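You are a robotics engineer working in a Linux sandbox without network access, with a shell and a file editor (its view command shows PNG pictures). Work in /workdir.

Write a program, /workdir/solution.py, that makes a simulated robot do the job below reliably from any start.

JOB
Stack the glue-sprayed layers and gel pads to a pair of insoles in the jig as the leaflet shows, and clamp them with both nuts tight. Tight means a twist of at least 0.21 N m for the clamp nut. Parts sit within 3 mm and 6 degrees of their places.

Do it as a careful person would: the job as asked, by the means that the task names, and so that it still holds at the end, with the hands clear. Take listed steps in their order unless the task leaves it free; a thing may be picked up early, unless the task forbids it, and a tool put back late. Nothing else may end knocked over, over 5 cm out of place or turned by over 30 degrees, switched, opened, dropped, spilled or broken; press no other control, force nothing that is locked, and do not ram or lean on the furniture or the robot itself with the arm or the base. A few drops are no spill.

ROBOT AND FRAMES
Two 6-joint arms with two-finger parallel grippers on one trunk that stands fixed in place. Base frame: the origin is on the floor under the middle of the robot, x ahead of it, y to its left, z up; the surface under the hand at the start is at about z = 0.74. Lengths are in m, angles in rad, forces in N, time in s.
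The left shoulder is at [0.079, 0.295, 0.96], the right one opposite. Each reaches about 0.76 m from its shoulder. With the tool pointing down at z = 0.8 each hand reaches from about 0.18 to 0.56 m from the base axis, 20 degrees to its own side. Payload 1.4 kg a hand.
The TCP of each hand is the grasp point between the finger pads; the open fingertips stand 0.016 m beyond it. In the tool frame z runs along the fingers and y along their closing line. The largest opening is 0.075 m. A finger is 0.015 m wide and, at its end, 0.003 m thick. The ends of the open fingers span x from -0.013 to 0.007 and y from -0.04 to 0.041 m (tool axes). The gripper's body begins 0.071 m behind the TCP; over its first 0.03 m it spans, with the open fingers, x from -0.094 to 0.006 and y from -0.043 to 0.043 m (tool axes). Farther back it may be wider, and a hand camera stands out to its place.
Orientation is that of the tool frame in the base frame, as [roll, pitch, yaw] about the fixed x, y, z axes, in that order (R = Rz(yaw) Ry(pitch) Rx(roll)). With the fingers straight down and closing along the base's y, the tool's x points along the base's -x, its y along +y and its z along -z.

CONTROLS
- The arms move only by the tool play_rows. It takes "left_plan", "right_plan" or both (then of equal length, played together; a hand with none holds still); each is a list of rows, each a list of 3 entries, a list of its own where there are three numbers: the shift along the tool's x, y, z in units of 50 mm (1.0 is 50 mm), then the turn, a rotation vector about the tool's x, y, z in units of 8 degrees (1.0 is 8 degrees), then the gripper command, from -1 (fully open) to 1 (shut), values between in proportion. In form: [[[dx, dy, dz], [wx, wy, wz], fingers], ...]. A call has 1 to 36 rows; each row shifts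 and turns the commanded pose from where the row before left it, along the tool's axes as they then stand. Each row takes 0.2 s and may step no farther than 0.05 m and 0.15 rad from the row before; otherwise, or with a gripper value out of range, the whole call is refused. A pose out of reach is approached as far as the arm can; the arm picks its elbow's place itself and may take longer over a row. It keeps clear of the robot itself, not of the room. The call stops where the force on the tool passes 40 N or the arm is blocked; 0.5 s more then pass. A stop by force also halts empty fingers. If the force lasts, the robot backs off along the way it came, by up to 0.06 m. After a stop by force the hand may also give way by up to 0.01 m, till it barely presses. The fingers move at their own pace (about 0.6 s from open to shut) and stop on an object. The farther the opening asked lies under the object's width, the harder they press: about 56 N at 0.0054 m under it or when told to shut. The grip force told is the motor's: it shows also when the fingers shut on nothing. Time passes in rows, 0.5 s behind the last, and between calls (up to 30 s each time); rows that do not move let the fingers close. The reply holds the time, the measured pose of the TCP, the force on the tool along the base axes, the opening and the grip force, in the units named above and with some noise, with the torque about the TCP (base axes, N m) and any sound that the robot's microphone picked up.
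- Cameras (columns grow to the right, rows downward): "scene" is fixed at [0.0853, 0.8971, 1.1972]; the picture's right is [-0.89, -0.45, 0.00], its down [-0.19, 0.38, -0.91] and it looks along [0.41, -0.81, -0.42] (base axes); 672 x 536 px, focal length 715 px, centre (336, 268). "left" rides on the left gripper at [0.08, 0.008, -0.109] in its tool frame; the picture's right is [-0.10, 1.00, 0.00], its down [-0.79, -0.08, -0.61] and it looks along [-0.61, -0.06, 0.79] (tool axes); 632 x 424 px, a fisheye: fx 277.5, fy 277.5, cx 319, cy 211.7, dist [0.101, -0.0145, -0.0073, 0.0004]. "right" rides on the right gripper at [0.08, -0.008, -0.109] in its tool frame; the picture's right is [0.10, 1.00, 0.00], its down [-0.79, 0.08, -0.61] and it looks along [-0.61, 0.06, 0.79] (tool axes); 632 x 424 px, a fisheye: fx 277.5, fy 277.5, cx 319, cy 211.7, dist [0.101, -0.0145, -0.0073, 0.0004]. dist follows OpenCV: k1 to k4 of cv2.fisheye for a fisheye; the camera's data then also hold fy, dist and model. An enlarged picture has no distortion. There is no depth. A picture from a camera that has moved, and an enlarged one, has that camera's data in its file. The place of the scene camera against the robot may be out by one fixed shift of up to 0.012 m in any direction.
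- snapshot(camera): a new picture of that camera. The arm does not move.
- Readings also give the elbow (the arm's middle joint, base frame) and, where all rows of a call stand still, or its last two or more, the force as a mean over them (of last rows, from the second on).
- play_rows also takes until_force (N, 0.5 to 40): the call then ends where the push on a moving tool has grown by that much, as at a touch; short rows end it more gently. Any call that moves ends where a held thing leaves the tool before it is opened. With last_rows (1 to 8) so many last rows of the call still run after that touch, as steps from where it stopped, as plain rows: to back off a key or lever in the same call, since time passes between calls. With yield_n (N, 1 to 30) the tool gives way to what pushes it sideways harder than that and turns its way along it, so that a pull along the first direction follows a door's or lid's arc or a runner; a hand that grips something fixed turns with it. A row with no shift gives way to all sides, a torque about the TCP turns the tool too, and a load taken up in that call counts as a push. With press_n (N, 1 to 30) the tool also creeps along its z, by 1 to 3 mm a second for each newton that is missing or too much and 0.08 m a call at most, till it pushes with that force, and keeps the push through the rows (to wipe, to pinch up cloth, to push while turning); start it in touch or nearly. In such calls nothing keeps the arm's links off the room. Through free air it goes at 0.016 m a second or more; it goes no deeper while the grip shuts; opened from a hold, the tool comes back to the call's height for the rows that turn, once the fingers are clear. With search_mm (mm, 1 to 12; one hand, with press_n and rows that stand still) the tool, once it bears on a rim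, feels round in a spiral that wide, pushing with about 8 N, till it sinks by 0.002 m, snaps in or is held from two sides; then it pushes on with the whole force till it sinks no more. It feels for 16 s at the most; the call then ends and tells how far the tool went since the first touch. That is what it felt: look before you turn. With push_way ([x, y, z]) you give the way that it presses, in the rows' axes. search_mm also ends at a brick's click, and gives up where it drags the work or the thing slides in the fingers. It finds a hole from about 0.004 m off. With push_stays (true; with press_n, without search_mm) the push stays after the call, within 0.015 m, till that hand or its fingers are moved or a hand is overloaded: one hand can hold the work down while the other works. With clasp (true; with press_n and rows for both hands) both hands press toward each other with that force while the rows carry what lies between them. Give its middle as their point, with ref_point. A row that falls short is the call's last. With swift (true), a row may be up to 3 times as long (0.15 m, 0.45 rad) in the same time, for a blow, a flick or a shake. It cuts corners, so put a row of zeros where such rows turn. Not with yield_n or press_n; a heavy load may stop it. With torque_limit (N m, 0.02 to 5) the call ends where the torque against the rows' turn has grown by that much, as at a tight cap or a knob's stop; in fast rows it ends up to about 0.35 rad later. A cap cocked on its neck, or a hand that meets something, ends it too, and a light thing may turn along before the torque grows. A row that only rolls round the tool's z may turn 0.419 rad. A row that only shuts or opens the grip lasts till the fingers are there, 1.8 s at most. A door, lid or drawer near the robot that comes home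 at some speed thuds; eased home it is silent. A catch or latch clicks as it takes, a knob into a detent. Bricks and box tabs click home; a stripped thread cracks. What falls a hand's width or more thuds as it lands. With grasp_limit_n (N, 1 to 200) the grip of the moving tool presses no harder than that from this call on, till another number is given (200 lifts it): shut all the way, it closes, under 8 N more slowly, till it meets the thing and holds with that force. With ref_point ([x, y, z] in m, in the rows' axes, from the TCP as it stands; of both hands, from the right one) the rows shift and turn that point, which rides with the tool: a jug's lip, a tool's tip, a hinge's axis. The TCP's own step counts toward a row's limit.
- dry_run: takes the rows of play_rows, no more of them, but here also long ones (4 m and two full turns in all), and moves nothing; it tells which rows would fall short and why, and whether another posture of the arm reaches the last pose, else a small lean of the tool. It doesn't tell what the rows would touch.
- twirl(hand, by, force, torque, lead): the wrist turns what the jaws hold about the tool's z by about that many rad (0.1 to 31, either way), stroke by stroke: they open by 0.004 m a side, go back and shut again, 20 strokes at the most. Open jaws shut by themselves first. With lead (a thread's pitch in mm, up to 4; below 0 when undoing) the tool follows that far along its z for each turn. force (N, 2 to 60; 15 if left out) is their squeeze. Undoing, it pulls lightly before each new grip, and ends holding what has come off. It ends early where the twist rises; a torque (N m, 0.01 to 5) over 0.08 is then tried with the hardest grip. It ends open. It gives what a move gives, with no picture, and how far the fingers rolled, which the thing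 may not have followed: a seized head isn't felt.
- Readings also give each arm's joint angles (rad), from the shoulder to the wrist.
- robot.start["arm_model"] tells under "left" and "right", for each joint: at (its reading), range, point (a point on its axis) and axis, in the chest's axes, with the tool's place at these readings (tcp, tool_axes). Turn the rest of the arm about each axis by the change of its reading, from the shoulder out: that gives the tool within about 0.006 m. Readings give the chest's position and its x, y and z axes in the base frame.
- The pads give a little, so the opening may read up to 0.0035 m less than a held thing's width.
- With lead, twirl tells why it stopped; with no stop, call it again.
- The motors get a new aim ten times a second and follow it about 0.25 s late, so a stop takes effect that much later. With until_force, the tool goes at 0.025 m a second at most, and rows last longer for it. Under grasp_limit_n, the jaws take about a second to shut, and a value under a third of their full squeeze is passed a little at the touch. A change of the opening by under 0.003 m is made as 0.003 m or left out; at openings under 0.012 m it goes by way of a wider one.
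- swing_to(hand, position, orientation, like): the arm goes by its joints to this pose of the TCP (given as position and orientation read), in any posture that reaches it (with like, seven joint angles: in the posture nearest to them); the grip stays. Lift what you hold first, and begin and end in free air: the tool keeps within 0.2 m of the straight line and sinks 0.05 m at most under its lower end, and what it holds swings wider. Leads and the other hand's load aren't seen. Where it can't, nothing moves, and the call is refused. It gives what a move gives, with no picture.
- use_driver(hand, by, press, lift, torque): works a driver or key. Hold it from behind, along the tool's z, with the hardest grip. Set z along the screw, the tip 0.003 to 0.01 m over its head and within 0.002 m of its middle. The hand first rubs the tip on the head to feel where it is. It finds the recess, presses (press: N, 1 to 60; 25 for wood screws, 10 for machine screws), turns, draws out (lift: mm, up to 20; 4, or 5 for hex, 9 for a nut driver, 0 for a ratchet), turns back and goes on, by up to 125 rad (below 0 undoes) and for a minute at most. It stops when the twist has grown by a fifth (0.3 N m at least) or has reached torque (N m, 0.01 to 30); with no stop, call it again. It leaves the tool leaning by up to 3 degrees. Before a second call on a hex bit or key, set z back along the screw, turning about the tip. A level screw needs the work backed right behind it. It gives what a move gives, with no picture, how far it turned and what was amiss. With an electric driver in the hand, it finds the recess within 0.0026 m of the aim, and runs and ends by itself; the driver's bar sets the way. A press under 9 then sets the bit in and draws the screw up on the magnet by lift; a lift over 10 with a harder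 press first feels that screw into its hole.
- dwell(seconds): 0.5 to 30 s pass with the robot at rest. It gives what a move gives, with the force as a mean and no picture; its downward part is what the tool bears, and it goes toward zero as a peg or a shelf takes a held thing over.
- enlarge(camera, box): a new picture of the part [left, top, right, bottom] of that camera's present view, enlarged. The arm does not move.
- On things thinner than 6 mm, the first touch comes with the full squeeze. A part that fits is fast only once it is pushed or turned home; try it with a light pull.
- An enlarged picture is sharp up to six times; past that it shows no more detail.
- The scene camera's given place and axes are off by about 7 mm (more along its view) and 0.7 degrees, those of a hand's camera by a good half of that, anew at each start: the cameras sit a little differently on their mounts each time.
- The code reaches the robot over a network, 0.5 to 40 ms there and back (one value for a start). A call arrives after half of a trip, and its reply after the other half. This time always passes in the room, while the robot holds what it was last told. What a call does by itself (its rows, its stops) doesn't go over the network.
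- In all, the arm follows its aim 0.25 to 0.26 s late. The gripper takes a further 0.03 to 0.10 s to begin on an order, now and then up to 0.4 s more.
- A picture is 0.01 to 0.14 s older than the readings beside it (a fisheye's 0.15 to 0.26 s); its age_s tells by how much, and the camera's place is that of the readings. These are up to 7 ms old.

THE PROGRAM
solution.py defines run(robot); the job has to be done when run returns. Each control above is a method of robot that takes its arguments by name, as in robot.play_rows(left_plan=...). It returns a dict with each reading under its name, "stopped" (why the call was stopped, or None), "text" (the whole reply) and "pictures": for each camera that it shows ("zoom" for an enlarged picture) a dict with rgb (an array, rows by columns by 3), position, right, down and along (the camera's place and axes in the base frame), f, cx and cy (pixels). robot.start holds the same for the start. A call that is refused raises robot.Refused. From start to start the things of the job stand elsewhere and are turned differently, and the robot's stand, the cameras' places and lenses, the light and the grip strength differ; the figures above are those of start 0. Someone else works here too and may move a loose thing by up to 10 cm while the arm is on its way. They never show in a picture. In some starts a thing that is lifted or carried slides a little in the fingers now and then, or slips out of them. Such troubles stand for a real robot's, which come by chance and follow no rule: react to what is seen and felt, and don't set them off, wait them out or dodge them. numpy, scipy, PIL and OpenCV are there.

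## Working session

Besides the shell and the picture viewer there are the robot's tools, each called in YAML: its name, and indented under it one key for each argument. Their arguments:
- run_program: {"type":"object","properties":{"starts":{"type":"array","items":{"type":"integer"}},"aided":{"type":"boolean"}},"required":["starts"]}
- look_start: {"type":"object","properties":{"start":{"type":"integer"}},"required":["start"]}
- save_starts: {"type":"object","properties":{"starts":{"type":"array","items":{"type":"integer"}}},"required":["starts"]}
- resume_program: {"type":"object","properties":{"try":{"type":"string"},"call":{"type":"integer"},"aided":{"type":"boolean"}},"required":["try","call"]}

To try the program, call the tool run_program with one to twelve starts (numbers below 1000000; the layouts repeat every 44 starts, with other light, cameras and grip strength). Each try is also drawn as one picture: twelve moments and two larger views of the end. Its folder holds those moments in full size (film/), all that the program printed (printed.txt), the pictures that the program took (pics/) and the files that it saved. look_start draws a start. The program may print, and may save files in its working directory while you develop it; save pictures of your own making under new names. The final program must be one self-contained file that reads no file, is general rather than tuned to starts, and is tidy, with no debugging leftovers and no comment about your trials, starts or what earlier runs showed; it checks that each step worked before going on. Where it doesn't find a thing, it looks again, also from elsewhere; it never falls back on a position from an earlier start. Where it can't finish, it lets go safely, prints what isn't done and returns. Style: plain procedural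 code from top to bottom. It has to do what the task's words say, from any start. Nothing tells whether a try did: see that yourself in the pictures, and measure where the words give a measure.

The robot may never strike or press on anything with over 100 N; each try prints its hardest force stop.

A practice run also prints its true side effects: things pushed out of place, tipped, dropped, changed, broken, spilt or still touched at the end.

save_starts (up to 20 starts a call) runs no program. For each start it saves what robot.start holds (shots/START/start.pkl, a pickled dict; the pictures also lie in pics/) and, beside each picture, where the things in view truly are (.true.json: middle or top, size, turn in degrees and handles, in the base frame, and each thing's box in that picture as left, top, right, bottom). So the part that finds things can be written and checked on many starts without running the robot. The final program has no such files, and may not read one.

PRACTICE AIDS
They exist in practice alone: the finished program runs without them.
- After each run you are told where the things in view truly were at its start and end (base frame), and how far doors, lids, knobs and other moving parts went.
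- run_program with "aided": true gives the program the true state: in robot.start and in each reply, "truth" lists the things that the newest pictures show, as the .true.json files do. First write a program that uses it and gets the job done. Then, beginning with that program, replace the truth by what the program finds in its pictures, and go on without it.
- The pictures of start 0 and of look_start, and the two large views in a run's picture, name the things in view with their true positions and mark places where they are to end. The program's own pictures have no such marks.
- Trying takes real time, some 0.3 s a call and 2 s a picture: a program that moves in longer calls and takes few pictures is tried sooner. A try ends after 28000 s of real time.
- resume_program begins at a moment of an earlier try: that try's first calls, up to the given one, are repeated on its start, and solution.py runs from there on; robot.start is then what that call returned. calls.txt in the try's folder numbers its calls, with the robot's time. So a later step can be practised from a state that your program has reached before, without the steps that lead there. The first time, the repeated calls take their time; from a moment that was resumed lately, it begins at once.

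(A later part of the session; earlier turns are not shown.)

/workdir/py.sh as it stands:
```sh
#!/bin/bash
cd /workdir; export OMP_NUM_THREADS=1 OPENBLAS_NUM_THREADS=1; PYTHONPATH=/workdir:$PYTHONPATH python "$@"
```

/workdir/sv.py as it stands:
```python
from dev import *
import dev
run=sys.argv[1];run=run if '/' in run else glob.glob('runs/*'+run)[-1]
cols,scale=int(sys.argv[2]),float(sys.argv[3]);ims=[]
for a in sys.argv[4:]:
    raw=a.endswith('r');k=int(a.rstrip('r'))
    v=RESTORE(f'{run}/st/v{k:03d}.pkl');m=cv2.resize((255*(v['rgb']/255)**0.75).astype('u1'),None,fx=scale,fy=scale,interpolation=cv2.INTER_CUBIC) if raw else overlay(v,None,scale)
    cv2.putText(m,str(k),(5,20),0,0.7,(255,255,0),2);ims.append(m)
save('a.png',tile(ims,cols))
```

run_program:
  starts: [12,13,20,56,62,71,46,47,49,52,54,55]
  aided: true

```text
start 12: the program ran to its end; ended at 1525 s after 796 calls; force stops 0; side effects: none; picture: runs/049_start12/film.png
truly, at the start (base frame, m): lay-up jig middle [0.595, -0.04, 0.772], turned -90.0 degrees; left-foot fibre board middle [0.627, 0.172, 0.758], turned -87.0 degrees; left-foot cut-out foam layer middle [0.621, 0.271, 0.759], turned -87.0 degrees; left-foot top cover middle [0.615, 0.371, 0.758], turned -87.0 degrees; left-foot press block middle [0.462, 0.207, 0.756], turned 3.0 degrees; heel gel pad middle [0.486, 0.383, 0.758], turned -87.0 degrees; arch gel pad middle [0.418, 0.389, 0.758], turned -87.0 degrees; ball gel pad middle [0.415, 0.339, 0.758], turned -87.0 degrees; toe gel pad middle [0.486, 0.336, 0.758], turned -87.0 degrees; right-foot fibre board middle [0.601, -0.255, 0.758], turned -87.0 degrees; right-foot cut-out foam layer middle [0.606, -0.355, 0.759], turned -87.0 degrees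; right-foot top cover middle [0.61, -0.455, 0.758], turned -87.0 degrees; right-foot press block middle [0.441, -0.307, 0.756], turned -177.0 degrees; heel gel pad middle [0.483, -0.48, 0.758], turned -87.0 degrees; arch gel pad middle [0.415, -0.493, 0.758], turned -87.0 degrees; ball gel pad middle [0.408, -0.443, 0.758], turned -87.0 degrees
truly, at the end (base frame, m): lay-up jig middle [0.583, -0.043, 0.772], turned -89.0 degrees; left-foot fibre board middle [0.583, 0.008, 0.755], turned -89.0 degrees; left-foot cut-out foam layer middle [0.583, 0.009, 0.759], turned -88.0 degrees; left-foot top cover middle [0.582, 0.009, 0.763], turned -90.0 degrees; left-foot press block middle [0.582, 0.01, 0.772], turned -89.0 degrees; right-foot fibre board middle [0.584, -0.095, 0.755], turned -90.0 degrees; right-foot cut-out foam layer middle [0.585, -0.094, 0.759], turned -89.0 degrees; right-foot top cover middle [0.586, -0.097, 0.763], turned -88.0 degrees; right-foot press block middle [0.584, -0.095, 0.772], turned -88.0 degrees; clamp bar middle [0.582, -0.044, 0.783], turned -89.0 degrees; clamp nut middle [0.581, 0.06, 0.795], turned 133.0 degrees; clamp nut middle [0.585, -0.146, 0.795], turned 83.0 degrees; right-foot layer board middle [0.539, -0.352, 0.748], turned -87.0 degrees; left-foot layer board middle [0.555, 0.262, 0.748], turned -87.0 degrees; work t-shirt middle [0.753, 0.581, 0.788], its own corners (two of the hem, then the upper outer ends) [[0.761, 0.487, 0.748], [0.733, 0.592, 0.746], [0.882, 0.501, 0.756], [0.693, 0.512, 0.745]], the middle of its top edge [0.785, 0.692, 0.748], 12% lying open
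The insoles are laid up and both nuts are tight.
Trying again: stopped in row 3 (left hand): the arm was blocked; the commanded pose is now the measured one

start 13: the program ran to its end; ended at 1434 s after 749 calls; force stops 0; side effects: none; picture: runs/049_start13/film.png
truly, at the start (base frame, m): lay-up jig middle [0.495, 0.01, 0.772], turned -90.0 degrees; left-foot fibre board middle [0.517, 0.208, 0.758], turned -89.0 degrees; left-foot cut-out foam layer middle [0.516, 0.308, 0.759], turned -89.0 degrees; left-foot top cover middle [0.514, 0.408, 0.758], turned -89.0 degrees; left-foot press block middle [0.354, 0.251, 0.756], turned 1.0 degrees; heel gel pad middle [0.386, 0.426, 0.758], turned -89.0 degrees; arch gel pad middle [0.318, 0.435, 0.758], turned -89.0 degrees; ball gel pad middle [0.313, 0.385, 0.758], turned -89.0 degrees; toe gel pad middle [0.383, 0.379, 0.758], turned -89.0 degrees; right-foot fibre board middle [0.511, -0.189, 0.758], turned -90.0 degrees; right-foot cut-out foam layer middle [0.511, -0.289, 0.759], turned -90.0 degrees; right-foot top cover middle [0.51, -0.389, 0.758], turned -90.0 degrees; right-foot press block middle [0.348, -0.232, 0.756], turned 180.0 degrees; heel gel pad middle [0.382, -0.407, 0.758], turned -90.0 degrees; arch gel pad middle [0.313, -0.417, 0.758], turned -90.0 degrees; ball gel pad middle [0.309, -0.367, 0.758], turned -90.0 degrees
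truly, at the end (base frame, m): lay-up jig middle [0.495, 0.01, 0.772], turned -90.0 degrees; left-foot fibre board middle [0.495, 0.063, 0.755], turned -90.0 degrees; left-foot cut-out foam layer middle [0.495, 0.063, 0.759], turned -90.0 degrees; left-foot top cover middle [0.496, 0.062, 0.763], turned -91.0 degrees; left-foot press block middle [0.495, 0.062, 0.772], turned -90.0 degrees; right-foot fibre board middle [0.494, -0.042, 0.755], turned -89.0 degrees; right-foot cut-out foam layer middle [0.495, -0.043, 0.759], turned -90.0 degrees; right-foot top cover middle [0.496, -0.043, 0.763], turned -90.0 degrees; right-foot press block middle [0.496, -0.043, 0.772], turned -89.0 degrees; clamp bar middle [0.495, 0.01, 0.783], turned -90.0 degrees; clamp nut middle [0.495, 0.113, 0.795], turned -91.0 degrees; clamp nut middle [0.495, -0.093, 0.795], turned -152.0 degrees; right-foot layer board middle [0.444, -0.282, 0.748], turned -90.0 degrees; left-foot layer board middle [0.449, 0.301, 0.748], turned -89.0 degrees; work t-shirt middle [0.652, 0.632, 0.788], its own corners (two of the hem, then the upper outer ends) [[0.661, 0.538, 0.748], [0.633, 0.642, 0.746], [0.781, 0.551, 0.756], [0.593, 0.563, 0.745]], the middle of its top edge [0.685, 0.742, 0.748], 12% lying open
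The insoles are laid up and both nuts are tight.

start 20: the program ran to its end; ended at 1901 s after 940 calls; force stops 0; side effects: none; picture: runs/049_start20/film.png
truly, at the start (base frame, m): lay-up jig middle [0.465, -0.09, 0.772], turned 91.0 degrees; left-foot fibre board middle [0.522, 0.127, 0.758], turned -87.0 degrees; left-foot cut-out foam layer middle [0.517, 0.226, 0.759], turned -87.0 degrees; left-foot top cover middle [0.511, 0.326, 0.758], turned -87.0 degrees; left-foot press block middle [0.357, 0.162, 0.756], turned 3.0 degrees; heel gel pad middle [0.382, 0.338, 0.758], turned -87.0 degrees; arch gel pad middle [0.314, 0.345, 0.758], turned -87.0 degrees; ball gel pad middle [0.311, 0.294, 0.758], turned -87.0 degrees; toe gel pad middle [0.382, 0.291, 0.758], turned -87.0 degrees; right-foot fibre board middle [0.506, -0.31, 0.758], turned -91.0 degrees; right-foot cut-out foam layer middle [0.504, -0.41, 0.759], turned -91.0 degrees; right-foot top cover middle [0.502, -0.51, 0.758], turned -91.0 degrees; right-foot press block middle [0.342, -0.352, 0.756], turned 179.0 degrees; heel gel pad middle [0.373, -0.527, 0.758], turned -91.0 degrees; arch gel pad middle [0.305, -0.536, 0.758], turned -91.0 degrees; ball gel pad middle [0.301, -0.485, 0.758], turned -91.0 degrees
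truly, at the end (base frame, m): lay-up jig middle [0.446, -0.091, 0.772], turned 91.0 degrees; left-foot fibre board middle [0.446, -0.142, 0.755], turned 92.0 degrees; left-foot cut-out foam layer middle [0.446, -0.142, 0.759], turned 92.0 degrees; left-foot top cover middle [0.447, -0.143, 0.763], turned 91.0 degrees; left-foot press block middle [0.446, -0.142, 0.772], turned 91.0 degrees; right-foot fibre board middle [0.444, -0.039, 0.755], turned 91.0 degrees; right-foot cut-out foam layer middle [0.444, -0.04, 0.759], turned 91.0 degrees; right-foot top cover middle [0.444, -0.039, 0.763], turned 91.0 degrees; right-foot press block middle [0.445, -0.039, 0.772], turned 91.0 degrees; clamp bar middle [0.445, -0.092, 0.783], turned -89.0 degrees; clamp nut middle [0.444, 0.012, 0.795], turned -156.0 degrees; clamp nut middle [0.448, -0.194, 0.795], turned 99.0 degrees; right-foot layer board middle [0.438, -0.403, 0.748], turned -91.0 degrees; left-foot layer board middle [0.451, 0.217, 0.748], turned -87.0 degrees; work t-shirt middle [0.653, 0.531, 0.788], its own corners (two of the hem, then the upper outer ends) [[0.661, 0.437, 0.748], [0.633, 0.542, 0.746], [0.782, 0.451, 0.756], [0.593, 0.463, 0.745]], the middle of its top edge [0.685, 0.642, 0.748], 12% lying open
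Trying again: stopped in row 9 (left hand): the held thing left the tool; the commanded pose is now the measured one
Trying again: stopped in row 14 (right hand): the held thing left the tool; the commanded pose is now the measured one
Trying again: stopped in row 8 (right hand): the held thing left the tool; the commanded pose is now the measured one
Trying again: the arm fell short of a pose
The insoles are laid up and both nuts are tight.

start 56: the program ran to its end; ended at 1579 s after 839 calls; force stops 0; side effects: none; picture: runs/049_start56/film.png
truly, at the start (base frame, m): lay-up jig middle [0.595, -0.04, 0.772], turned -90.0 degrees; left-foot fibre board middle [0.627, 0.172, 0.758], turned -87.0 degrees; left-foot cut-out foam layer middle [0.621, 0.271, 0.759], turned -87.0 degrees; left-foot top cover middle [0.615, 0.371, 0.758], turned -87.0 degrees; left-foot press block middle [0.462, 0.207, 0.756], turned 3.0 degrees; heel gel pad middle [0.486, 0.383, 0.758], turned -87.0 degrees; arch gel pad middle [0.418, 0.389, 0.758], turned -87.0 degrees; ball gel pad middle [0.415, 0.339, 0.758], turned -87.0 degrees; toe gel pad middle [0.486, 0.336, 0.758], turned -87.0 degrees; right-foot fibre board middle [0.601, -0.255, 0.758], turned -87.0 degrees; right-foot cut-out foam layer middle [0.606, -0.355, 0.759], turned -87.0 degrees; right-foot top cover middle [0.61, -0.455, 0.758], turned -87.0 degrees; right-foot press block middle [0.441, -0.307, 0.756], turned -177.0 degrees; heel gel pad middle [0.483, -0.48, 0.758], turned -87.0 degrees; arch gel pad middle [0.415, -0.493, 0.758], turned -87.0 degrees; ball gel pad middle [0.408, -0.443, 0.758], turned -87.0 degrees
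truly, at the end (base frame, m): lay-up jig middle [0.579, -0.041, 0.772], turned -90.0 degrees; left-foot fibre board middle [0.578, 0.012, 0.755], turned -90.0 degrees; left-foot cut-out foam layer middle [0.578, 0.012, 0.759], turned -90.0 degrees; left-foot top cover middle [0.58, 0.011, 0.763], turned -90.0 degrees; left-foot press block middle [0.579, 0.012, 0.772], turned -90.0 degrees; right-foot fibre board middle [0.579, -0.093, 0.755], turned -90.0 degrees; right-foot cut-out foam layer middle [0.579, -0.092, 0.759], turned -90.0 degrees; right-foot top cover middle [0.58, -0.094, 0.763], turned -90.0 degrees; right-foot press block middle [0.579, -0.093, 0.772], turned -90.0 degrees; clamp bar middle [0.579, -0.04, 0.783], turned -90.0 degrees; clamp nut middle [0.579, 0.062, 0.795], turned 70.0 degrees; clamp nut middle [0.579, -0.144, 0.795], turned 145.0 degrees; left-foot layer board middle [0.555, 0.262, 0.748], turned -87.0 degrees; right-foot layer board middle [0.539, -0.352, 0.748], turned -87.0 degrees; work t-shirt middle [0.753, 0.581, 0.788], its own corners (two of the hem, then the upper outer ends) [[0.761, 0.487, 0.748], [0.733, 0.592, 0.746], [0.882, 0.501, 0.756], [0.693, 0.512, 0.745]], the middle of its top edge [0.785, 0.692, 0.748], 12% lying open
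Trying again: the bar isn't where it was
The insoles are laid up and both nuts are tight.

start 62: the program ran to its end; ended at 1770 s after 974 calls; force stops 0; side effects: none; picture: runs/049_start62/film.png
truly, at the start (base frame, m): lay-up jig middle [0.645, -0.04, 0.772], turned -90.0 degrees; left-foot fibre board middle [0.67, 0.165, 0.758], turned -88.0 degrees; left-foot cut-out foam layer middle [0.666, 0.265, 0.759], turned -88.0 degrees; left-foot top cover middle [0.663, 0.365, 0.758], turned -88.0 degrees; left-foot press block middle [0.506, 0.203, 0.756], turned 2.0 degrees; heel gel pad middle [0.534, 0.379, 0.758], turned -88.0 degrees; arch gel pad middle [0.465, 0.387, 0.758], turned -88.0 degrees; ball gel pad middle [0.462, 0.337, 0.758], turned -88.0 degrees; toe gel pad middle [0.532, 0.332, 0.758], turned -88.0 degrees; right-foot fibre board middle [0.671, -0.241, 0.758], turned -90.0 degrees; right-foot cut-out foam layer middle [0.671, -0.341, 0.759], turned -90.0 degrees; right-foot top cover middle [0.671, -0.441, 0.758], turned -90.0 degrees; right-foot press block middle [0.509, -0.286, 0.756], turned 180.0 degrees; heel gel pad middle [0.543, -0.46, 0.758], turned -90.0 degrees; arch gel pad middle [0.475, -0.47, 0.758], turned -90.0 degrees; ball gel pad middle [0.47, -0.42, 0.758], turned -90.0 degrees
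truly, at the end (base frame, m): lay-up jig middle [0.627, -0.039, 0.772], turned -90.0 degrees; left-foot fibre board middle [0.628, 0.012, 0.755], turned -90.0 degrees; left-foot cut-out foam layer middle [0.629, 0.014, 0.759], turned -91.0 degrees; left-foot top cover middle [0.629, 0.015, 0.763], turned -92.0 degrees; left-foot press block middle [0.628, 0.014, 0.772], turned -90.0 degrees; right-foot fibre board middle [0.626, -0.09, 0.755], turned -90.0 degrees; right-foot cut-out foam layer middle [0.626, -0.09, 0.759], turned -90.0 degrees; right-foot top cover middle [0.628, -0.091, 0.763], turned -90.0 degrees; right-foot press block middle [0.626, -0.091, 0.772], turned -90.0 degrees; clamp bar middle [0.627, -0.038, 0.783], turned -91.0 degrees; clamp nut middle [0.628, 0.064, 0.795], turned -50.0 degrees; clamp nut middle [0.626, -0.142, 0.795], turned -151.0 degrees; left-foot layer board middle [0.6, 0.256, 0.748], turned -88.0 degrees; right-foot layer board middle [0.605, -0.335, 0.748], turned -90.0 degrees; work t-shirt middle [0.803, 0.581, 0.788], its own corners (two of the hem, then the upper outer ends) [[0.811, 0.487, 0.748], [0.783, 0.592, 0.746], [0.932, 0.501, 0.756], [0.743, 0.512, 0.745]], the middle of its top edge [0.835, 0.692, 0.748], 12% lying open
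Trying again: the fingers missed the left heel
Trying again: the fingers missed the left heel
Trying again: the right nut hasn't gone down over the stud
Trying again: the right nut hasn't gone down over the stud
The insoles are laid up and both nuts are tight.

start 71: the program ran to its end; ended at 1536 s after 803 calls; force stops 0; side effects: none; picture: runs/049_start71/film.png
truly, at the start (base frame, m): lay-up jig middle [0.595, -0.09, 0.772], turned -90.0 degrees; left-foot fibre board middle [0.625, 0.133, 0.758], turned -85.0 degrees; left-foot cut-out foam layer middle [0.617, 0.233, 0.759], turned -85.0 degrees; left-foot top cover middle [0.609, 0.333, 0.758], turned -85.0 degrees; left-foot press block middle [0.459, 0.164, 0.756], turned 5.0 degrees; heel gel pad middle [0.479, 0.341, 0.758], turned -85.0 degrees; arch gel pad middle [0.41, 0.346, 0.758], turned -85.0 degrees; ball gel pad middle [0.41, 0.295, 0.758], turned -85.0 degrees; toe gel pad middle [0.48, 0.294, 0.758], turned -85.0 degrees; right-foot fibre board middle [0.618, -0.293, 0.758], turned -90.0 degrees; right-foot cut-out foam layer middle [0.618, -0.393, 0.759], turned -90.0 degrees; right-foot top cover middle [0.618, -0.493, 0.758], turned -90.0 degrees; right-foot press block middle [0.455, -0.337, 0.756], turned 180.0 degrees; heel gel pad middle [0.489, -0.512, 0.758], turned -90.0 degrees; arch gel pad middle [0.421, -0.521, 0.758], turned -90.0 degrees; ball gel pad middle [0.416, -0.471, 0.758], turned -90.0 degrees
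truly, at the end (base frame, m): lay-up jig middle [0.579, -0.092, 0.772], turned -89.0 degrees; left-foot fibre board middle [0.577, -0.04, 0.755], turned -89.0 degrees; left-foot cut-out foam layer middle [0.577, -0.039, 0.759], turned -89.0 degrees; left-foot top cover middle [0.579, -0.039, 0.763], turned -90.0 degrees; left-foot press block middle [0.579, -0.04, 0.772], turned -90.0 degrees; right-foot fibre board middle [0.58, -0.144, 0.755], turned -89.0 degrees; right-foot cut-out foam layer middle [0.579, -0.145, 0.759], turned -89.0 degrees; right-foot top cover middle [0.579, -0.145, 0.763], turned -89.0 degrees; right-foot press block middle [0.58, -0.145, 0.772], turned -89.0 degrees; clamp bar middle [0.58, -0.092, 0.783], turned -89.0 degrees; clamp nut middle [0.577, 0.011, 0.795], turned 78.0 degrees; clamp nut middle [0.581, -0.195, 0.795], turned -131.0 degrees; left-foot layer board middle [0.551, 0.222, 0.748], turned -85.0 degrees; right-foot layer board middle [0.551, -0.387, 0.748], turned -90.0 degrees; work t-shirt middle [0.753, 0.531, 0.788], its own corners (two of the hem, then the upper outer ends) [[0.761, 0.437, 0.748], [0.733, 0.542, 0.746], [0.882, 0.451, 0.756], [0.693, 0.462, 0.745]], the middle of its top edge [0.785, 0.642, 0.748], 12% lying open; orange box middle [0.515, 0.285, 0.429], turned -90.0 degrees
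Trying again: the left foam has caught on a pin
Trying again: the fingers missed the right toe
Trying again: the left nut hasn't gone down over the stud
The insoles are laid up and both nuts are tight.

start 46: the program ran to its end; ended at 1454 s after 765 calls; force stops 0; side effects: none; picture: runs/049_start46/film.png
truly, at the start (base frame, m): lay-up jig middle [0.595, 0.01, 0.772], turned -90.0 degrees; left-foot fibre board middle [0.642, 0.224, 0.758], turned -88.0 degrees; left-foot cut-out foam layer middle [0.639, 0.324, 0.759], turned -88.0 degrees; left-foot top cover middle [0.636, 0.424, 0.758], turned -88.0 degrees; left-foot press block middle [0.478, 0.264, 0.756], turned 2.0 degrees; heel gel pad middle [0.507, 0.439, 0.758], turned -88.0 degrees; arch gel pad middle [0.439, 0.447, 0.758], turned -88.0 degrees; ball gel pad middle [0.435, 0.397, 0.758], turned -88.0 degrees; toe gel pad middle [0.506, 0.392, 0.758], turned -88.0 degrees; right-foot fibre board middle [0.621, -0.194, 0.758], turned -92.0 degrees; right-foot cut-out foam layer middle [0.617, -0.294, 0.759], turned -92.0 degrees; right-foot top cover middle [0.613, -0.394, 0.758], turned -92.0 degrees; right-foot press block middle [0.457, -0.232, 0.756], turned 178.0 degrees; heel gel pad middle [0.484, -0.408, 0.758], turned -92.0 degrees; arch gel pad middle [0.416, -0.415, 0.758], turned -92.0 degrees; ball gel pad middle [0.413, -0.365, 0.758], turned -92.0 degrees
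truly, at the end (base frame, m): lay-up jig middle [0.581, 0.008, 0.772], turned -90.0 degrees; left-foot fibre board middle [0.58, 0.06, 0.755], turned -90.0 degrees; left-foot cut-out foam layer middle [0.58, 0.061, 0.759], turned -89.0 degrees; left-foot top cover middle [0.582, 0.061, 0.763], turned -90.0 degrees; left-foot press block middle [0.582, 0.061, 0.772], turned -90.0 degrees; right-foot fibre board middle [0.581, -0.044, 0.755], turned -90.0 degrees; right-foot cut-out foam layer middle [0.581, -0.045, 0.759], turned -90.0 degrees; right-foot top cover middle [0.582, -0.044, 0.763], turned -90.0 degrees; right-foot press block middle [0.581, -0.045, 0.772], turned -90.0 degrees; clamp bar middle [0.581, 0.008, 0.783], turned -90.0 degrees; clamp nut middle [0.581, 0.111, 0.795], turned 85.0 degrees; clamp nut middle [0.582, -0.095, 0.795], turned -175.0 degrees; left-foot layer board middle [0.573, 0.316, 0.748], turned -88.0 degrees; right-foot layer board middle [0.551, -0.286, 0.748], turned -92.0 degrees; work t-shirt middle [0.753, 0.631, 0.788], its own corners (two of the hem, then the upper outer ends) [[0.761, 0.537, 0.748], [0.734, 0.642, 0.746], [0.882, 0.551, 0.756], [0.693, 0.562, 0.745]], the middle of its top edge [0.785, 0.742, 0.748], 12% lying open; laundry tub middle [0.775, 0.64, 0.782], turned 0.0 degrees
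The insoles are laid up and both nuts are tight.
Trying again: stopped in row 3 (right hand): the arm was blocked; the commanded pose is now the measured one

start 47: the program ran to its end; ended at 1625 s after 848 calls; force stops 0; side effects: none; picture: runs/049_start47/film.png
truly, at the start (base frame, m): lay-up jig middle [0.545, 0.06, 0.772], turned -90.0 degrees; left-foot fibre board middle [0.593, 0.263, 0.758], turned -89.0 degrees; left-foot cut-out foam layer middle [0.59, 0.363, 0.759], turned -89.0 degrees; left-foot top cover middle [0.588, 0.463, 0.758], turned -89.0 degrees; left-foot press block middle [0.429, 0.304, 0.756], turned 1.0 degrees; heel gel pad middle [0.459, 0.479, 0.758], turned -89.0 degrees; arch gel pad middle [0.391, 0.487, 0.758], turned -89.0 degrees; ball gel pad middle [0.387, 0.437, 0.758], turned -89.0 degrees; toe gel pad middle [0.457, 0.432, 0.758], turned -89.0 degrees; right-foot fibre board middle [0.571, -0.141, 0.758], turned -90.0 degrees; right-foot cut-out foam layer middle [0.571, -0.241, 0.759], turned -90.0 degrees; right-foot top cover middle [0.571, -0.341, 0.758], turned -90.0 degrees; right-foot press block middle [0.409, -0.186, 0.756], turned 180.0 degrees; heel gel pad middle [0.443, -0.36, 0.758], turned -90.0 degrees; arch gel pad middle [0.375, -0.37, 0.758], turned -90.0 degrees; ball gel pad middle [0.37, -0.32, 0.758], turned -90.0 degrees
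truly, at the end (base frame, m): lay-up jig middle [0.507, 0.059, 0.772], turned -90.0 degrees; left-foot fibre board middle [0.507, 0.11, 0.755], turned -89.0 degrees; left-foot cut-out foam layer middle [0.506, 0.111, 0.759], turned -90.0 degrees; left-foot top cover middle [0.508, 0.111, 0.763], turned -90.0 degrees; left-foot press block middle [0.506, 0.111, 0.772], turned -90.0 degrees; right-foot fibre board middle [0.507, 0.007, 0.755], turned -90.0 degrees; right-foot cut-out foam layer middle [0.507, 0.006, 0.759], turned -90.0 degrees; right-foot top cover middle [0.509, 0.005, 0.763], turned -89.0 degrees; right-foot press block middle [0.509, 0.006, 0.772], turned -89.0 degrees; clamp bar middle [0.507, 0.058, 0.783], turned -90.0 degrees; clamp nut middle [0.507, 0.162, 0.795], turned -31.0 degrees; clamp nut middle [0.508, -0.044, 0.794], turned 137.0 degrees; left-foot layer board middle [0.524, 0.356, 0.748], turned -89.0 degrees; right-foot layer board middle [0.505, -0.235, 0.748], turned -90.0 degrees; work t-shirt middle [0.703, 0.681, 0.788], its own corners (two of the hem, then the upper outer ends) [[0.711, 0.587, 0.748], [0.684, 0.692, 0.746], [0.832, 0.601, 0.756], [0.643, 0.613, 0.745]], the middle of its top edge [0.735, 0.792, 0.748], 12% lying open; laundry tub middle [0.725, 0.69, 0.782], turned 0.0 degrees
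Trying again: the left block isn't where it was
Trying again: the left block isn't where it was
Trying again: stopped in row 7 (right hand): the held thing left the tool; the commanded pose is now the measured one
Trying again: stopped in row 8 (right hand): the held thing left the tool; the commanded pose is now the measured one
Trying again: the left nut hasn't gone down over the stud
Trying again: the fingers missed the right nut on its stud
The insoles are laid up and both nuts are tight.

start 49: the program ran to its end; ended at 1736 s after 918 calls; force stops 0; side effects: none; picture: runs/049_start49/film.png
truly, at the start (base frame, m): lay-up jig middle [0.595, 0.01, 0.772], turned -90.0 degrees; left-foot fibre board middle [0.633, 0.219, 0.758], turned -87.0 degrees; left-foot cut-out foam layer middle [0.628, 0.319, 0.759], turned -87.0 degrees; left-foot top cover middle [0.623, 0.419, 0.758], turned -87.0 degrees; left-foot press block middle [0.469, 0.254, 0.756], turned 3.0 degrees; heel gel pad middle [0.494, 0.431, 0.758], turned -87.0 degrees; arch gel pad middle [0.425, 0.437, 0.758], turned -87.0 degrees; ball gel pad middle [0.423, 0.387, 0.758], turned -87.0 degrees; toe gel pad middle [0.493, 0.383, 0.758], turned -87.0 degrees; right-foot fibre board middle [0.603, -0.211, 0.758], turned -90.0 degrees; right-foot cut-out foam layer middle [0.603, -0.311, 0.759], turned -90.0 degrees; right-foot top cover middle [0.604, -0.411, 0.758], turned -90.0 degrees; right-foot press block middle [0.44, -0.256, 0.756], turned -180.0 degrees; heel gel pad middle [0.475, -0.431, 0.758], turned -90.0 degrees; arch gel pad middle [0.407, -0.441, 0.758], turned -90.0 degrees; ball gel pad middle [0.402, -0.391, 0.758], turned -90.0 degrees
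truly, at the end (base frame, m): lay-up jig middle [0.58, 0.012, 0.772], turned -91.0 degrees; left-foot fibre board middle [0.58, 0.064, 0.755], turned -92.0 degrees; left-foot cut-out foam layer middle [0.58, 0.065, 0.759], turned -91.0 degrees; left-foot top cover middle [0.581, 0.065, 0.763], turned -91.0 degrees; left-foot press block middle [0.582, 0.064, 0.772], turned -91.0 degrees; right-foot fibre board middle [0.578, -0.04, 0.755], turned -91.0 degrees; right-foot cut-out foam layer middle [0.578, -0.041, 0.759], turned -92.0 degrees; right-foot top cover middle [0.58, -0.04, 0.763], turned -91.0 degrees; right-foot press block middle [0.579, -0.04, 0.772], turned -91.0 degrees; clamp bar middle [0.58, 0.012, 0.783], turned -91.0 degrees; clamp nut middle [0.582, 0.115, 0.795], turned -41.0 degrees; clamp nut middle [0.578, -0.091, 0.794], turned -48.0 degrees; right-foot layer board middle [0.537, -0.305, 0.748], turned -90.0 degrees; left-foot layer board middle [0.562, 0.309, 0.748], turned -87.0 degrees; work t-shirt middle [0.753, 0.631, 0.788], its own corners (two of the hem, then the upper outer ends) [[0.761, 0.537, 0.748], [0.734, 0.642, 0.746], [0.882, 0.551, 0.756], [0.693, 0.562, 0.745]], the middle of its top edge [0.785, 0.742, 0.748], 12% lying open
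Trying again: the fingers missed the right heel
Trying again: stopped in row 10 (left hand): the held thing left the tool; the commanded pose is now the measured one
Trying again: stopped in row 9 (right hand): the held thing left the tool; the commanded pose is now the measured one
Trying again: the right nut hasn't gone down over the stud
Trying again: stopped in row 6 (right hand): the held thing left the tool; the commanded pose is now the measured one
Trying again: the fingers missed the right nut on its stud
The insoles are laid up and both nuts are tight.
Trying again: stopped in row 3 (right hand): the arm was blocked; the commanded pose is now the measured one

start 52: the program ran to its end; ended at 1393 s after 629 calls; force stops 0; side effects: none; picture: runs/049_start52/film.png
truly, at the start (base frame, m): lay-up jig middle [0.545, 0.06, 0.772], turned -90.0 degrees; left-foot fibre board middle [0.595, 0.272, 0.758], turned -89.0 degrees; left-foot cut-out foam layer middle [0.593, 0.372, 0.759], turned -89.0 degrees; left-foot top cover middle [0.591, 0.472, 0.758], turned -89.0 degrees; left-foot press block middle [0.432, 0.313, 0.756], turned 1.0 degrees; heel gel pad middle [0.462, 0.488, 0.758], turned -89.0 degrees; arch gel pad middle [0.394, 0.496, 0.758], turned -89.0 degrees; ball gel pad middle [0.39, 0.446, 0.758], turned -89.0 degrees; toe gel pad middle [0.46, 0.441, 0.758], turned -89.0 degrees; right-foot fibre board middle [0.558, -0.14, 0.758], turned -91.0 degrees; right-foot cut-out foam layer middle [0.556, -0.24, 0.759], turned -91.0 degrees; right-foot top cover middle [0.555, -0.34, 0.758], turned -91.0 degrees; right-foot press block middle [0.395, -0.182, 0.756], turned 179.0 degrees; heel gel pad middle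 [0.426, -0.357, 0.758], turned -91.0 degrees; arch gel pad middle [0.358, -0.366, 0.758], turned -91.0 degrees; ball gel pad middle [0.354, -0.316, 0.758], turned -91.0 degrees
truly, at the end (base frame, m): lay-up jig middle [0.492, 0.059, 0.772], turned -90.0 degrees; left-foot fibre board middle [0.49, 0.112, 0.755], turned -90.0 degrees; left-foot cut-out foam layer middle [0.491, 0.112, 0.759], turned -90.0 degrees; left-foot top cover middle [0.493, 0.112, 0.763], turned -90.0 degrees; left-foot press block middle [0.491, 0.111, 0.772], turned -89.0 degrees; right-foot fibre board middle [0.493, 0.006, 0.755], turned -90.0 degrees; right-foot cut-out foam layer middle [0.491, 0.006, 0.759], turned -90.0 degrees; right-foot top cover middle [0.492, 0.006, 0.763], turned -89.0 degrees; right-foot press block middle [0.493, 0.006, 0.772], turned -89.0 degrees; arch gel pad middle [0.476, 0.006, 0.759], turned -90.0 degrees; ball gel pad middle [0.526, 0.006, 0.759], turned -85.0 degrees; toe gel pad middle [0.564, 0.007, 0.759], turned -91.0 degrees; clamp bar middle [0.526, 0.065, 0.783], turned -89.0 degrees; clamp nut middle [0.381, 0.236, 0.757], turned -179.0 degrees; clamp nut middle [0.344, -0.105, 0.757], turned 179.0 degrees; right-foot layer board middle [0.49, -0.233, 0.748], turned -91.0 degrees
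Trying again: the bar doesn't lie on the blocks
Trying again: the bar hasn't gone down over the stud
Trying again: the bar hasn't gone down over the stud
Trying again: the bar isn't where it was
Trying again: the bar hasn't gone down over the stud
Trying again: the bar hasn't gone down over the stud
Trying again: the bar isn't where it was
Trying again: the bar isn't where it was
Trying again: the bar isn't where it was
Trying again: stopped in row 3 (right hand): the arm was blocked (hand on something outside); the commanded pose is now the measured one
Not done: the bar isn't in place

start 54: the program ran to its end; ended at 911 s after 454 calls; force stops 0; side effects: none; picture: runs/049_start54/film.png
truly, at the start (base frame, m): lay-up jig middle [0.545, 0.01, 0.772], turned -90.0 degrees; left-foot fibre board middle [0.572, 0.211, 0.758], turned -90.0 degrees; left-foot cut-out foam layer middle [0.571, 0.311, 0.759], turned -90.0 degrees; left-foot top cover middle [0.57, 0.411, 0.758], turned -90.0 degrees; left-foot press block middle [0.409, 0.254, 0.756], turned 0.0 degrees; heel gel pad middle [0.442, 0.429, 0.758], turned -90.0 degrees; arch gel pad middle [0.374, 0.439, 0.758], turned -90.0 degrees; ball gel pad middle [0.369, 0.389, 0.758], turned -90.0 degrees; toe gel pad middle [0.439, 0.382, 0.758], turned -90.0 degrees; right-foot fibre board middle [0.571, -0.191, 0.758], turned -90.0 degrees; right-foot cut-out foam layer middle [0.571, -0.291, 0.759], turned -90.0 degrees; right-foot top cover middle [0.571, -0.391, 0.758], turned -90.0 degrees; right-foot press block middle [0.409, -0.236, 0.756], turned 180.0 degrees; heel gel pad middle [0.443, -0.41, 0.758], turned -90.0 degrees; arch gel pad middle [0.375, -0.42, 0.758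], turned -90.0 degrees; ball gel pad middle [0.37, -0.37, 0.758], turned -90.0 degrees
truly, at the end (base frame, m): lay-up jig middle [0.518, 0.01, 0.772], turned -90.0 degrees; left-foot fibre board middle [0.518, 0.062, 0.755], turned -89.0 degrees; left-foot cut-out foam layer middle [0.517, 0.062, 0.759], turned -89.0 degrees; left-foot top cover middle [0.519, 0.063, 0.763], turned -90.0 degrees; left-foot press block middle [0.517, 0.062, 0.772], turned -90.0 degrees; right-foot fibre board middle [0.518, -0.041, 0.755], turned -90.0 degrees; right-foot cut-out foam layer middle [0.518, -0.041, 0.759], turned -90.0 degrees; right-foot top cover middle [0.518, -0.042, 0.763], turned -90.0 degrees; right-foot press block middle [0.517, -0.042, 0.772], turned -89.0 degrees; arch gel pad middle [0.504, -0.041, 0.759], turned -89.0 degrees; ball gel pad middle [0.554, -0.041, 0.759], turned -91.0 degrees; toe gel pad middle [0.591, -0.039, 0.759], turned -100.0 degrees; clamp bar middle [0.518, 0.011, 0.783], turned -90.0 degrees; clamp nut middle [0.33, 0.176, 0.753], turned -99.0 degrees; clamp nut middle [0.357, -0.16, 0.757], turned 180.0 degrees; left-foot layer board middle [0.505, 0.304, 0.748], turned -90.0 degrees
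Trying again: the bar hasn't gone down over the stud
Not done: the left hand can't get near [0.38 0.27 0.84]

start 55: the program ran to its end; ended at 1908 s after 947 calls; force stops 0; side effects: layup nut1 is still touched; picture: runs/049_start55/film.png
truly, at the start (base frame, m): lay-up jig middle [0.545, 0.06, 0.772], turned -90.0 degrees; left-foot fibre board middle [0.6, 0.266, 0.758], turned -89.0 degrees; left-foot cut-out foam layer middle [0.598, 0.365, 0.759], turned -89.0 degrees; left-foot top cover middle [0.597, 0.465, 0.758], turned -89.0 degrees; left-foot press block middle [0.437, 0.307, 0.756], turned 1.0 degrees; heel gel pad middle [0.468, 0.482, 0.758], turned -89.0 degrees; arch gel pad middle [0.4, 0.491, 0.758], turned -89.0 degrees; ball gel pad middle [0.396, 0.441, 0.758], turned -89.0 degrees; toe gel pad middle [0.466, 0.435, 0.758], turned -89.0 degrees; right-foot fibre board middle [0.562, -0.141, 0.758], turned -88.0 degrees; right-foot cut-out foam layer middle [0.566, -0.241, 0.759], turned -88.0 degrees; right-foot top cover middle [0.57, -0.34, 0.758], turned -88.0 degrees; right-foot press block middle [0.401, -0.192, 0.756], turned -178.0 degrees; heel gel pad middle [0.443, -0.365, 0.758], turned -88.0 degrees; arch gel pad middle [0.375, -0.378, 0.758], turned -88.0 degrees; ball gel pad middle [0.368, -0.328, 0.758], turned -88.0 degrees
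truly, at the end (base frame, m): lay-up jig middle [0.464, 0.065, 0.772], turned -88.0 degrees; left-foot fibre board middle [0.462, 0.117, 0.755], turned -88.0 degrees; left-foot cut-out foam layer middle [0.462, 0.117, 0.759], turned -88.0 degrees; left-foot top cover middle [0.463, 0.117, 0.763], turned -88.0 degrees; left-foot press block middle [0.462, 0.117, 0.772], turned -88.0 degrees; right-foot fibre board middle [0.465, 0.012, 0.755], turned -88.0 degrees; right-foot cut-out foam layer middle [0.465, 0.013, 0.759], turned -88.0 degrees; right-foot top cover middle [0.466, 0.013, 0.763], turned -88.0 degrees; right-foot press block middle [0.465, 0.013, 0.772], turned -88.0 degrees; clamp bar middle [0.464, 0.064, 0.783], turned -88.0 degrees; clamp nut middle [0.461, 0.168, 0.796], turned -74.0 degrees; clamp nut middle [0.421, -0.246, 0.848], turned 155.0 degrees; right-foot layer board middle [0.5, -0.237, 0.748], turned -88.0 degrees; left-foot layer board middle [0.532, 0.358, 0.748], turned -89.0 degrees; work t-shirt middle [0.703, 0.681, 0.788], its own corners (two of the hem, then the upper outer ends) [[0.711, 0.587, 0.748], [0.684, 0.692, 0.746], [0.832, 0.601, 0.756], [0.643, 0.613, 0.745]], the middle of its top edge [0.735, 0.792, 0.748], 12% lying open; laundry tub middle [0.725, 0.69, 0.782], turned 0.0 degrees
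Trying again: stopped in row 3 (left hand): the held thing left the tool; the commanded pose is now the measured one
Trying again: the left nut hasn't gone down over the stud
Trying again: the right nut hasn't gone down over the stud
Trying again: the right nut hasn't gone down over the stud
Trying again: the right nut hasn't gone down over the stud
Trying again: the right nut isn't where it was
Trying again: the right nut hasn't gone down over the stud
Trying again: the right nut hasn't gone down over the stud
Trying again: the right nut isn't where it was
Trying again: the right nut hasn't gone down over the stud
Trying again: the right nut hasn't gone down over the stud
Not done: the right nut isn't found
```

```bash
cd /workdir; grep -v TRUE runs/049_start52/log.txt | awk '/checkpoint right block/{n++} n>=1' | cut -c1-190 | head -64
```

```text
[453] === checkpoint right block clock 852.00 real 1477 cpu 76
[453] grasp bar 32.00 0.00
[455] look right [0.2 -0.3 1.1 10.9 -7.7 -1.8] Rtray:124/0.92 bar:199/0.75 ODD 
[455] BEFORE bar 199/0.75
[457] settled 1 [-1.7 -0.2 -0.4]
[458] GRIP bar 21.50
[462] look right [-0.9 1.7 0.5 -2.2 0.8 1.9] Ltray:118/0.88 Lboard:109/0.95 Lfoam:107/0.81 Lcover:110/0.96 Lblock:193/0.96 Rboard:60/0.93 Rfoam:61/0.39 Rcover:61/0.97 Rblock:150/0.98 jig:191
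[462] LOAD bar 163/0.77 [-2.6 -0.0 0.2 0.0 -0.1 0.0] 21.50
[463] look left [0.5 0.1 1.3 -0.1 1.1 -2.5] Ltray:122/0.90 Lboard:67/0.91 Lfoam:64/0.56 Lcover:73/0.74 Lblock:128/0.92 Rboard:45/0.96 Rfoam:39/0.56 Rcover:38/0.97 Rblock:45/0.96 jig:229/0.74
[463] WATCH bar:239/0.90 [3.8 0.1 -2.9 -1.6 -0.4 0.7]
[465] look right [-1.0 1.0 0.7 -2.6 0.4 -0.5] Ltray:102/0.92 Lboard:112/0.96 Lfoam:111/0.84 Lcover:113/0.88 Lblock:190/0.99 Rboard:67/0.93 Rfoam:65/0.43 Rcover:67/0.99 Rblock:153/0.99 jig:17
[465] LOAD bar 142/0.95 [1.1 -0.1 -2.8 0.0 -0.4 0.0] 21.50
[466] look left [0.7 0.2 1.2 -1.8 3.2 -2.8] Ltray:121/0.90 Lboard:72/0.88 Lfoam:70/0.44 Lcover:82/0.68 Lblock:133/0.92 Rboard:47/0.98 Rfoam:39/0.59 Rcover:38/1.00 Rblock:46/0.96 jig:230/0.79
[466] WATCH bar:254/0.98 [-0.4 0.2 0.4 -1.4 -0.3 0.6]
[468] settled 1 [-0.1 0.2 -0.6]
[469] slip [-4.2 -1.1 -0.3 -14.1 -13.9 89.1]
[470] slip [-0.7 0.1 -1.6 -13.7 -14.0 89.3]
[471] slip [0.5 -0.1 -5.9 0.0 0.2 89.8]
[472] slip [-0.2 -0.3 -14.5 0.2 0.1 90.0]
[473] wiggle [-0.0 -0.6 6.5 -0.1 0.0 -0.2]
[474] wiggle [0.9 -0.6 3.9 0.2 -0.5 -0.2]
[475] wiggle [0.3 0.6 2.2 0.4 -0.6 -0.1]
[476] wiggle [0.2 -0.2 1.7 0.5 -0.5 0.1]
[479] look right [-4.3 3.3 -0.8 -3.6 5.5 3.9] Ltray:129/0.89 Lboard:127/0.93 Lfoam:124/0.85 Lcover:121/0.98 Lblock:212/0.96 Rboard:36/0.97 Rfoam:40/0.53 Rcover:45/0.91 Rblock:154/0.99 jig:23
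[479] PLACED bar [0.5 0.8 6.5 -0.1 3.7 0.5] [0.6 12.4] 182/0.73
[479] MISHAP the bar doesn't lie on the blocks
[480] grasp bar 34.00 0.00
[482] look right [-2.7 1.3 -0.2 -4.9 2.3 -0.5] Ltray:101/0.94 Lboard:126/0.94 Lfoam:122/0.86 Lcover:122/0.89 Lblock:200/0.97 Rboard:56/0.95 Rcover:72/0.96 Rblock:181/0.99 jig:238/0.49 Lnut:1
[482] BEFORE bar 195/0.71
[484] settled 1 [2.0 -0.5 -1.1]
[485] GRIP bar 21.20
[486] wiggle [2.3 0.1 6.2 0.2 -1.0 0.1]
[487] wiggle [2.5 0.3 6.1 0.3 -0.9 0.0]
[488] wiggle [2.2 0.1 6.0 0.4 -0.8 -0.2]
[489] wiggle [2.4 0.2 6.0 0.2 -0.8 -0.1]
[489] MISHAP the bar hasn't gone down over the stud
[491] wiggle [2.5 -0.0 6.0 0.3 -1.0 0.0]
[492] wiggle [2.6 0.1 6.0 0.3 -0.8 0.0]
[493] wiggle [2.5 0.1 5.9 0.5 -0.7 -0.3]
[494] wiggle [2.8 0.3 5.9 0.3 -0.8 0.0]
[494] MISHAP the bar hasn't gone down over the stud
[501] look right [-0.4 0.7 -0.1 -3.4 1.4 2.2] Lboard:83/0.73 Lcover:67/0.60 Lblock:117/0.64 Rtray:74/0.97 Rboard:112/0.96 Rfoam:133/0.88 Rblock:189/0.75 jig:446/0.53 Lnut:159/0.91 Rnut:83/1.
[501] seed bar 0.12 0.54 [511 39.0] False
[501] seed bar 0.08 0.68 [515 159] False
[501] seed bar 0.07 0.21 [473 41.0] False
[501] seed bar 0.06 0.34 [541 -71.0] False
[501] seed bar 0.05 0.33 [503 -75.0] False
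[503] look right [0.0 1.3 -0.5 -2.6 1.2 0.1] Lboard:149/0.85 Lfoam:143/0.39 Lcover:136/0.73 Lblock:251/0.73 Rtray:117/0.99 Rboard:93/1.00 Rfoam:121/0.83 Rblock:212/0.64 jig:452/0.63 Lnut:155
[505] look right [-0.3 0.3 -0.5 -2.4 1.7 4.3] Lboard:85/0.94 Lcover:73/0.86 Lblock:104/0.65 Rtray:59/1.00 Rboard:102/0.83 Rfoam:129/0.71 Rblock:224/0.75 jig:467/0.65 Rnut:113/0.97 ODD Lfoam:
[505] EXAMINE bar (0.19 0.14) [10.0 -3.7 -18.0] 0.78 510 0.93 [481 62.0 47.8] lean 8.06 -88.81
[505] level 0.55 [41.4 27.4]
[505] grasp bar 36.00 0.00
[507] look right [-2.3 2.8 -0.4 -3.4 3.0 5.2] Ltray:107/0.94 Lboard:125/0.92 Lfoam:121/0.86 Lcover:120/0.93 Lblock:197/0.98 Rboard:54/1.00 Rcover:64/0.94 Rblock:167/0.96 jig:230/0.50 Lnut:57
[507] BEFORE bar 214/0.52
[507] MISHAP the bar isn't where it was
[511] look right [-0.2 0.8 -0.3 -3.2 1.2 1.9] Lboard:85/0.81 Lcover:68/0.62 Lblock:120/0.65 Rtray:74/0.99 Rboard:112/0.96 Rfoam:133/0.88 Rblock:191/0.67 jig:447/0.50 Lnut:159/0.92 Rnut:82/1.
[511] seed bar 0.11 0.46 [511 34.7] False
[511] seed bar 0.08 0.66 [515 155] False
[511] seed bar 0.07 0.25 [473 36.7] False
[511] seed bar 0.06 0.36 [541 -75.3] False
[511] seed bar 0.05 0.34 [501 -73.3] False
[513] look right [-0.0 0.1 -0.0 -4.4 2.7 0.6] Lboard:93/0.92 Lblock:137/0.70 Rtray:163/0.96 Rboard:86/0.52 Rfoam:100/0.71 Rcover:140/0.70 Rblock:201/0.76 jig:429/0.66 Lnut:141/0.84 Rnut:134/
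[515] look right [-1.2 0.7 -0.9 -5.4 0.6 -1.4] Lboard:136/0.79 Lcover:129/0.60 Lblock:207/0.63 Rtray:87/1.00 Rboard:100/0.94 Rfoam:127/0.91 Rblock:241/0.73 Lnut:18/1.00 ODD Lfoam:131/0.26 Rc
[515] EXAMINE bar (0.12 0.17) [11.5 58.4 -26.2] 0.70 475 0.93 [483 60.6 46.0] lean 10.58 -91.05
```

```bash
cd /workdir && grep -v TRUE runs/049_start54/log.txt | awk '/checkpoint right block/{n++} n>=1' | grep -v " look " | cut -c1-170 | head -60; grep "nut" runs/049_start54/log.txt | grep -v " look " | head -12 | cut -c1-170
```

```text
[418] === checkpoint right block clock 823.80 real 1395 cpu 75
[418] grasp bar 30.00 0.00
[420] BEFORE bar 198/0.75
[421] settled 0 [-0.1 2.3 0.6]
[422] GRIP bar 21.40
[426] LOAD bar 137/0.94 [3.1 -0.0 -2.7 0.0 -0.1 0.0] 21.40
[427] WATCH bar:232/0.96 [3.7 0.0 -2.3 -1.3 -0.3 0.2]
[429] LOAD bar 135/0.87 [6.7 -0.0 -5.2 0.0 -0.5 0.0] 21.40
[430] WATCH bar:245/0.90 [0.7 0.2 0.9 -2.1 0.8 0.8]
[431] settled 0 [-0.7 0.4 -2.3]
[432] slip [-3.1 0.8 -2.0 -14.4 -13.6 89.1]
[433] slip [3.8 0.6 4.4 -15.0 -14.7 88.9]
[434] slip [2.6 -2.6 -10.6 -1.4 0.9 89.9]
[435] slip [2.8 -1.8 -19.1 -1.2 0.5 89.8]
[436] wiggle [-1.5 -3.9 3.1 -0.8 0.8 -0.5]
[437] wiggle [-1.0 -3.5 1.4 -0.2 0.4 -0.2]
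[437] MISHAP the bar hasn't gone down over the stud
[441] PLACED bar [0.6 -1.1 1.0 0.1 -0.3 0.0] [1.5 0.5] 168/0.85
[441] === checkpoint bar clock 878.90 real 1564 cpu 78
[442] nut grasp -1.02 20.00 49.59
[444] BEFORE left nut 108/0.99
[446] settled 1 [-0.4 -0.3 -0.7]
[447] GRIP left nut 27.90
[447] nut lean left 5.00
[448] UNFINISHED the left hand can't get near [0.38 0.27 0.84]
[454] === checkpoint end clock 911.30 real 1595 cpu 78
[29] seed left nut 0.51 0.75 [318 176] False
[35] EXAMINE left nut (0.50 0.57) [-0.7 0.4 2.3] 0.92 269 0.96 [328 176 6.5] lean 49.59 -112.12
[35] === checkpoint left nut clock 59.10 real 146 cpu 23
[35] TRUE left nut [0.545, 0.01, 0.772] -90.00 
[38] seed right nut 0.58 0.87 [342 -162] False
[44] EXAMINE right nut (0.58 0.56) [-0.6 -0.2 2.0] 0.96 266 1.00 [341 -161 8.4] lean 0.04 13.53
[44] === checkpoint right nut clock 83.20 real 188 cpu 31
[44] TRUE right nut [0.545, 0.01, 0.772] -90.00 
[442] nut grasp -1.02 20.00 49.59
[444] BEFORE left nut 108/0.99
[447] GRIP left nut 27.90
[447] nut lean left 5.00
```

```bash
cd /workdir && ./py.sh sv.py 049_start52 2 1 466 479 482r 501r 503r 505r; grep TRUE runs/049_start52/log.txt | tail -1 | cut -c1-200; grep -v TRUE runs/049_start52/log.txt | awk '/checkpoint right block/{n++} n>=1' | grep -v -E " look | seed " | cut -c1-150 | tail -n +42 | head -50
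```

```text
[453] TRUE right block [0.492, 0.059, 0.772] -90.00 left board+1 -2.0,52.0,15,0,0 | left foam+1 -1.0,53.0,19,0,0 | left cover+1 1.0,53.0,23,0,0 | left block+1 0.0,51.0,32,0,0 | heel+1 -67.0,45.0,19,0,
[519] EXAMINE bar (0.19 0.12) [13.0 -5.5 -22.1] 0.77 535 0.92 [481 61.7 48.1] lean 7.87 -88.50
[519] level 0.55 [38.5 24.5]
[519] grasp bar 36.00 0.00
[521] BEFORE bar 285/0.72
[523] settled 1 [1.3 -1.1 1.2]
[524] GRIP bar 21.50
[525] wiggle [3.7 -1.1 7.9 -0.3 -0.5 0.4]
[526] wiggle [3.7 -1.4 8.1 -0.4 -1.0 0.3]
[527] wiggle [4.0 -1.1 8.2 0.0 -1.1 0.3]
[528] wiggle [3.6 -1.6 8.1 -0.1 -1.0 0.3]
[528] MISHAP the bar hasn't gone down over the stud
[530] wiggle [3.9 -1.8 7.8 -0.2 -0.9 0.6]
[531] wiggle [3.6 -1.6 8.0 -0.2 -0.9 0.2]
[532] wiggle [3.9 -1.3 7.8 0.0 -0.9 0.3]
[533] wiggle [3.0 -2.3 7.8 -0.1 -0.9 0.3]
[533] MISHAP the bar hasn't gone down over the stud
[544] EXAMINE bar (0.19 0.15) [25.8 22.7 1.2] 0.53 83 0.70 [541 71.4 3.1] lean 18.83 -97.25
[544] level 0.61 [14.8 0.8]
[548] EXAMINE bar (0.08 0.19) [14.2 -4.0 -8.7] 0.60 228 0.56 [530 189 12.7] lean 4.07 -94.46
[548] level 0.60 [15.6]
[554] EXAMINE bar (0.14 0.20) [19.7 27.7 -25.0] 0.76 269 0.85 [519 80.3 29.0] lean 4.80 86.76
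[554] level 0.84 [35.1 21.1]
[554] grasp bar 42.00 0.00
[556] BEFORE bar 261/0.39
[556] MISHAP the bar isn't where it was
[564] EXAMINE bar (0.20 0.15) [35.1 2.9 -1.9] 0.61 85 0.85 [535 84.5 5.9] lean 5.88 -86.39
[564] level 0.65 [22.0 8.0]
[568] EXAMINE bar (0.11 0.18) [9.2 9.2 -12.4] 0.67 401 0.69 [514 112 35.1] lean 2.75 87.95
[568] level 0.66 [35.0 18.0 10.0 -4.0 13.0 21.0]
[574] EXAMINE bar (0.17 0.20) [25.3 29.7 12.5] 0.47 74 0.69 [541 97.7 -8.5] lean 7.17 -89.76
[574] level 0.54 [8.1 -8.9 -13.9 -16.9 -30.9 -5.9]
[578] EXAMINE bar (0.10 0.24) [-17.5 -29.1 4.2] 0.50 279 0.61 [595 165 1.2] lean 49.74 91.71
[584] EXAMINE bar (0.19 0.18) [8.1 3.1 35.5] 0.46 34 0.94 [571 122 -31.2] lean 20.83 -83.33
[584] level 0.45 [-43.2 -57.2]
[588] EXAMINE bar (0.10 0.24) [21.9 20.5 -7.4] 0.64 164 0.88 [531 115 11.4] lean 11.86 82.32
[588] level 0.66 [20.9 3.9 -1.1 -4.1 -18.1 6.9]
[588] grasp bar 46.00 0.00
[590] BEFORE bar 19/0.53
[590] MISHAP the bar isn't where it was
[598] EXAMINE bar (0.17 0.16) [31.2 10.4 -15.7] 0.71 237 0.69 [528 73.3 20.2] lean 28.44 -90.69
[598] level 0.81 [30.5 16.5]
[598] grasp bar 44.00 0.00
[600] camera right 0.76 [-0.4 2.9 1.2 1.6 3.8 7.0]
[600] BEFORE bar 131/0.27
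[600] MISHAP the bar isn't where it was
[608] EXAMINE bar (0.18 0.16) [30.0 6.7 2.8] 0.54 74 0.58 [538 83.1 1.2] lean 10.81 -87.28
[608] level 0.63 [18.7 4.7]
[612] EXAMINE bar (0.08 0.19) [27.8 14.4 3.9] 0.50 73 0.70 [538 196 0.1] lean 10.04 -97.35
[612] level 0.48 [11.1]
[618] EXAMINE bar (0.14 0.20) [15.5 38.4 -18.4] 0.71 211 0.73 [525 69.5 23.3] lean 38.22 -85.47
```

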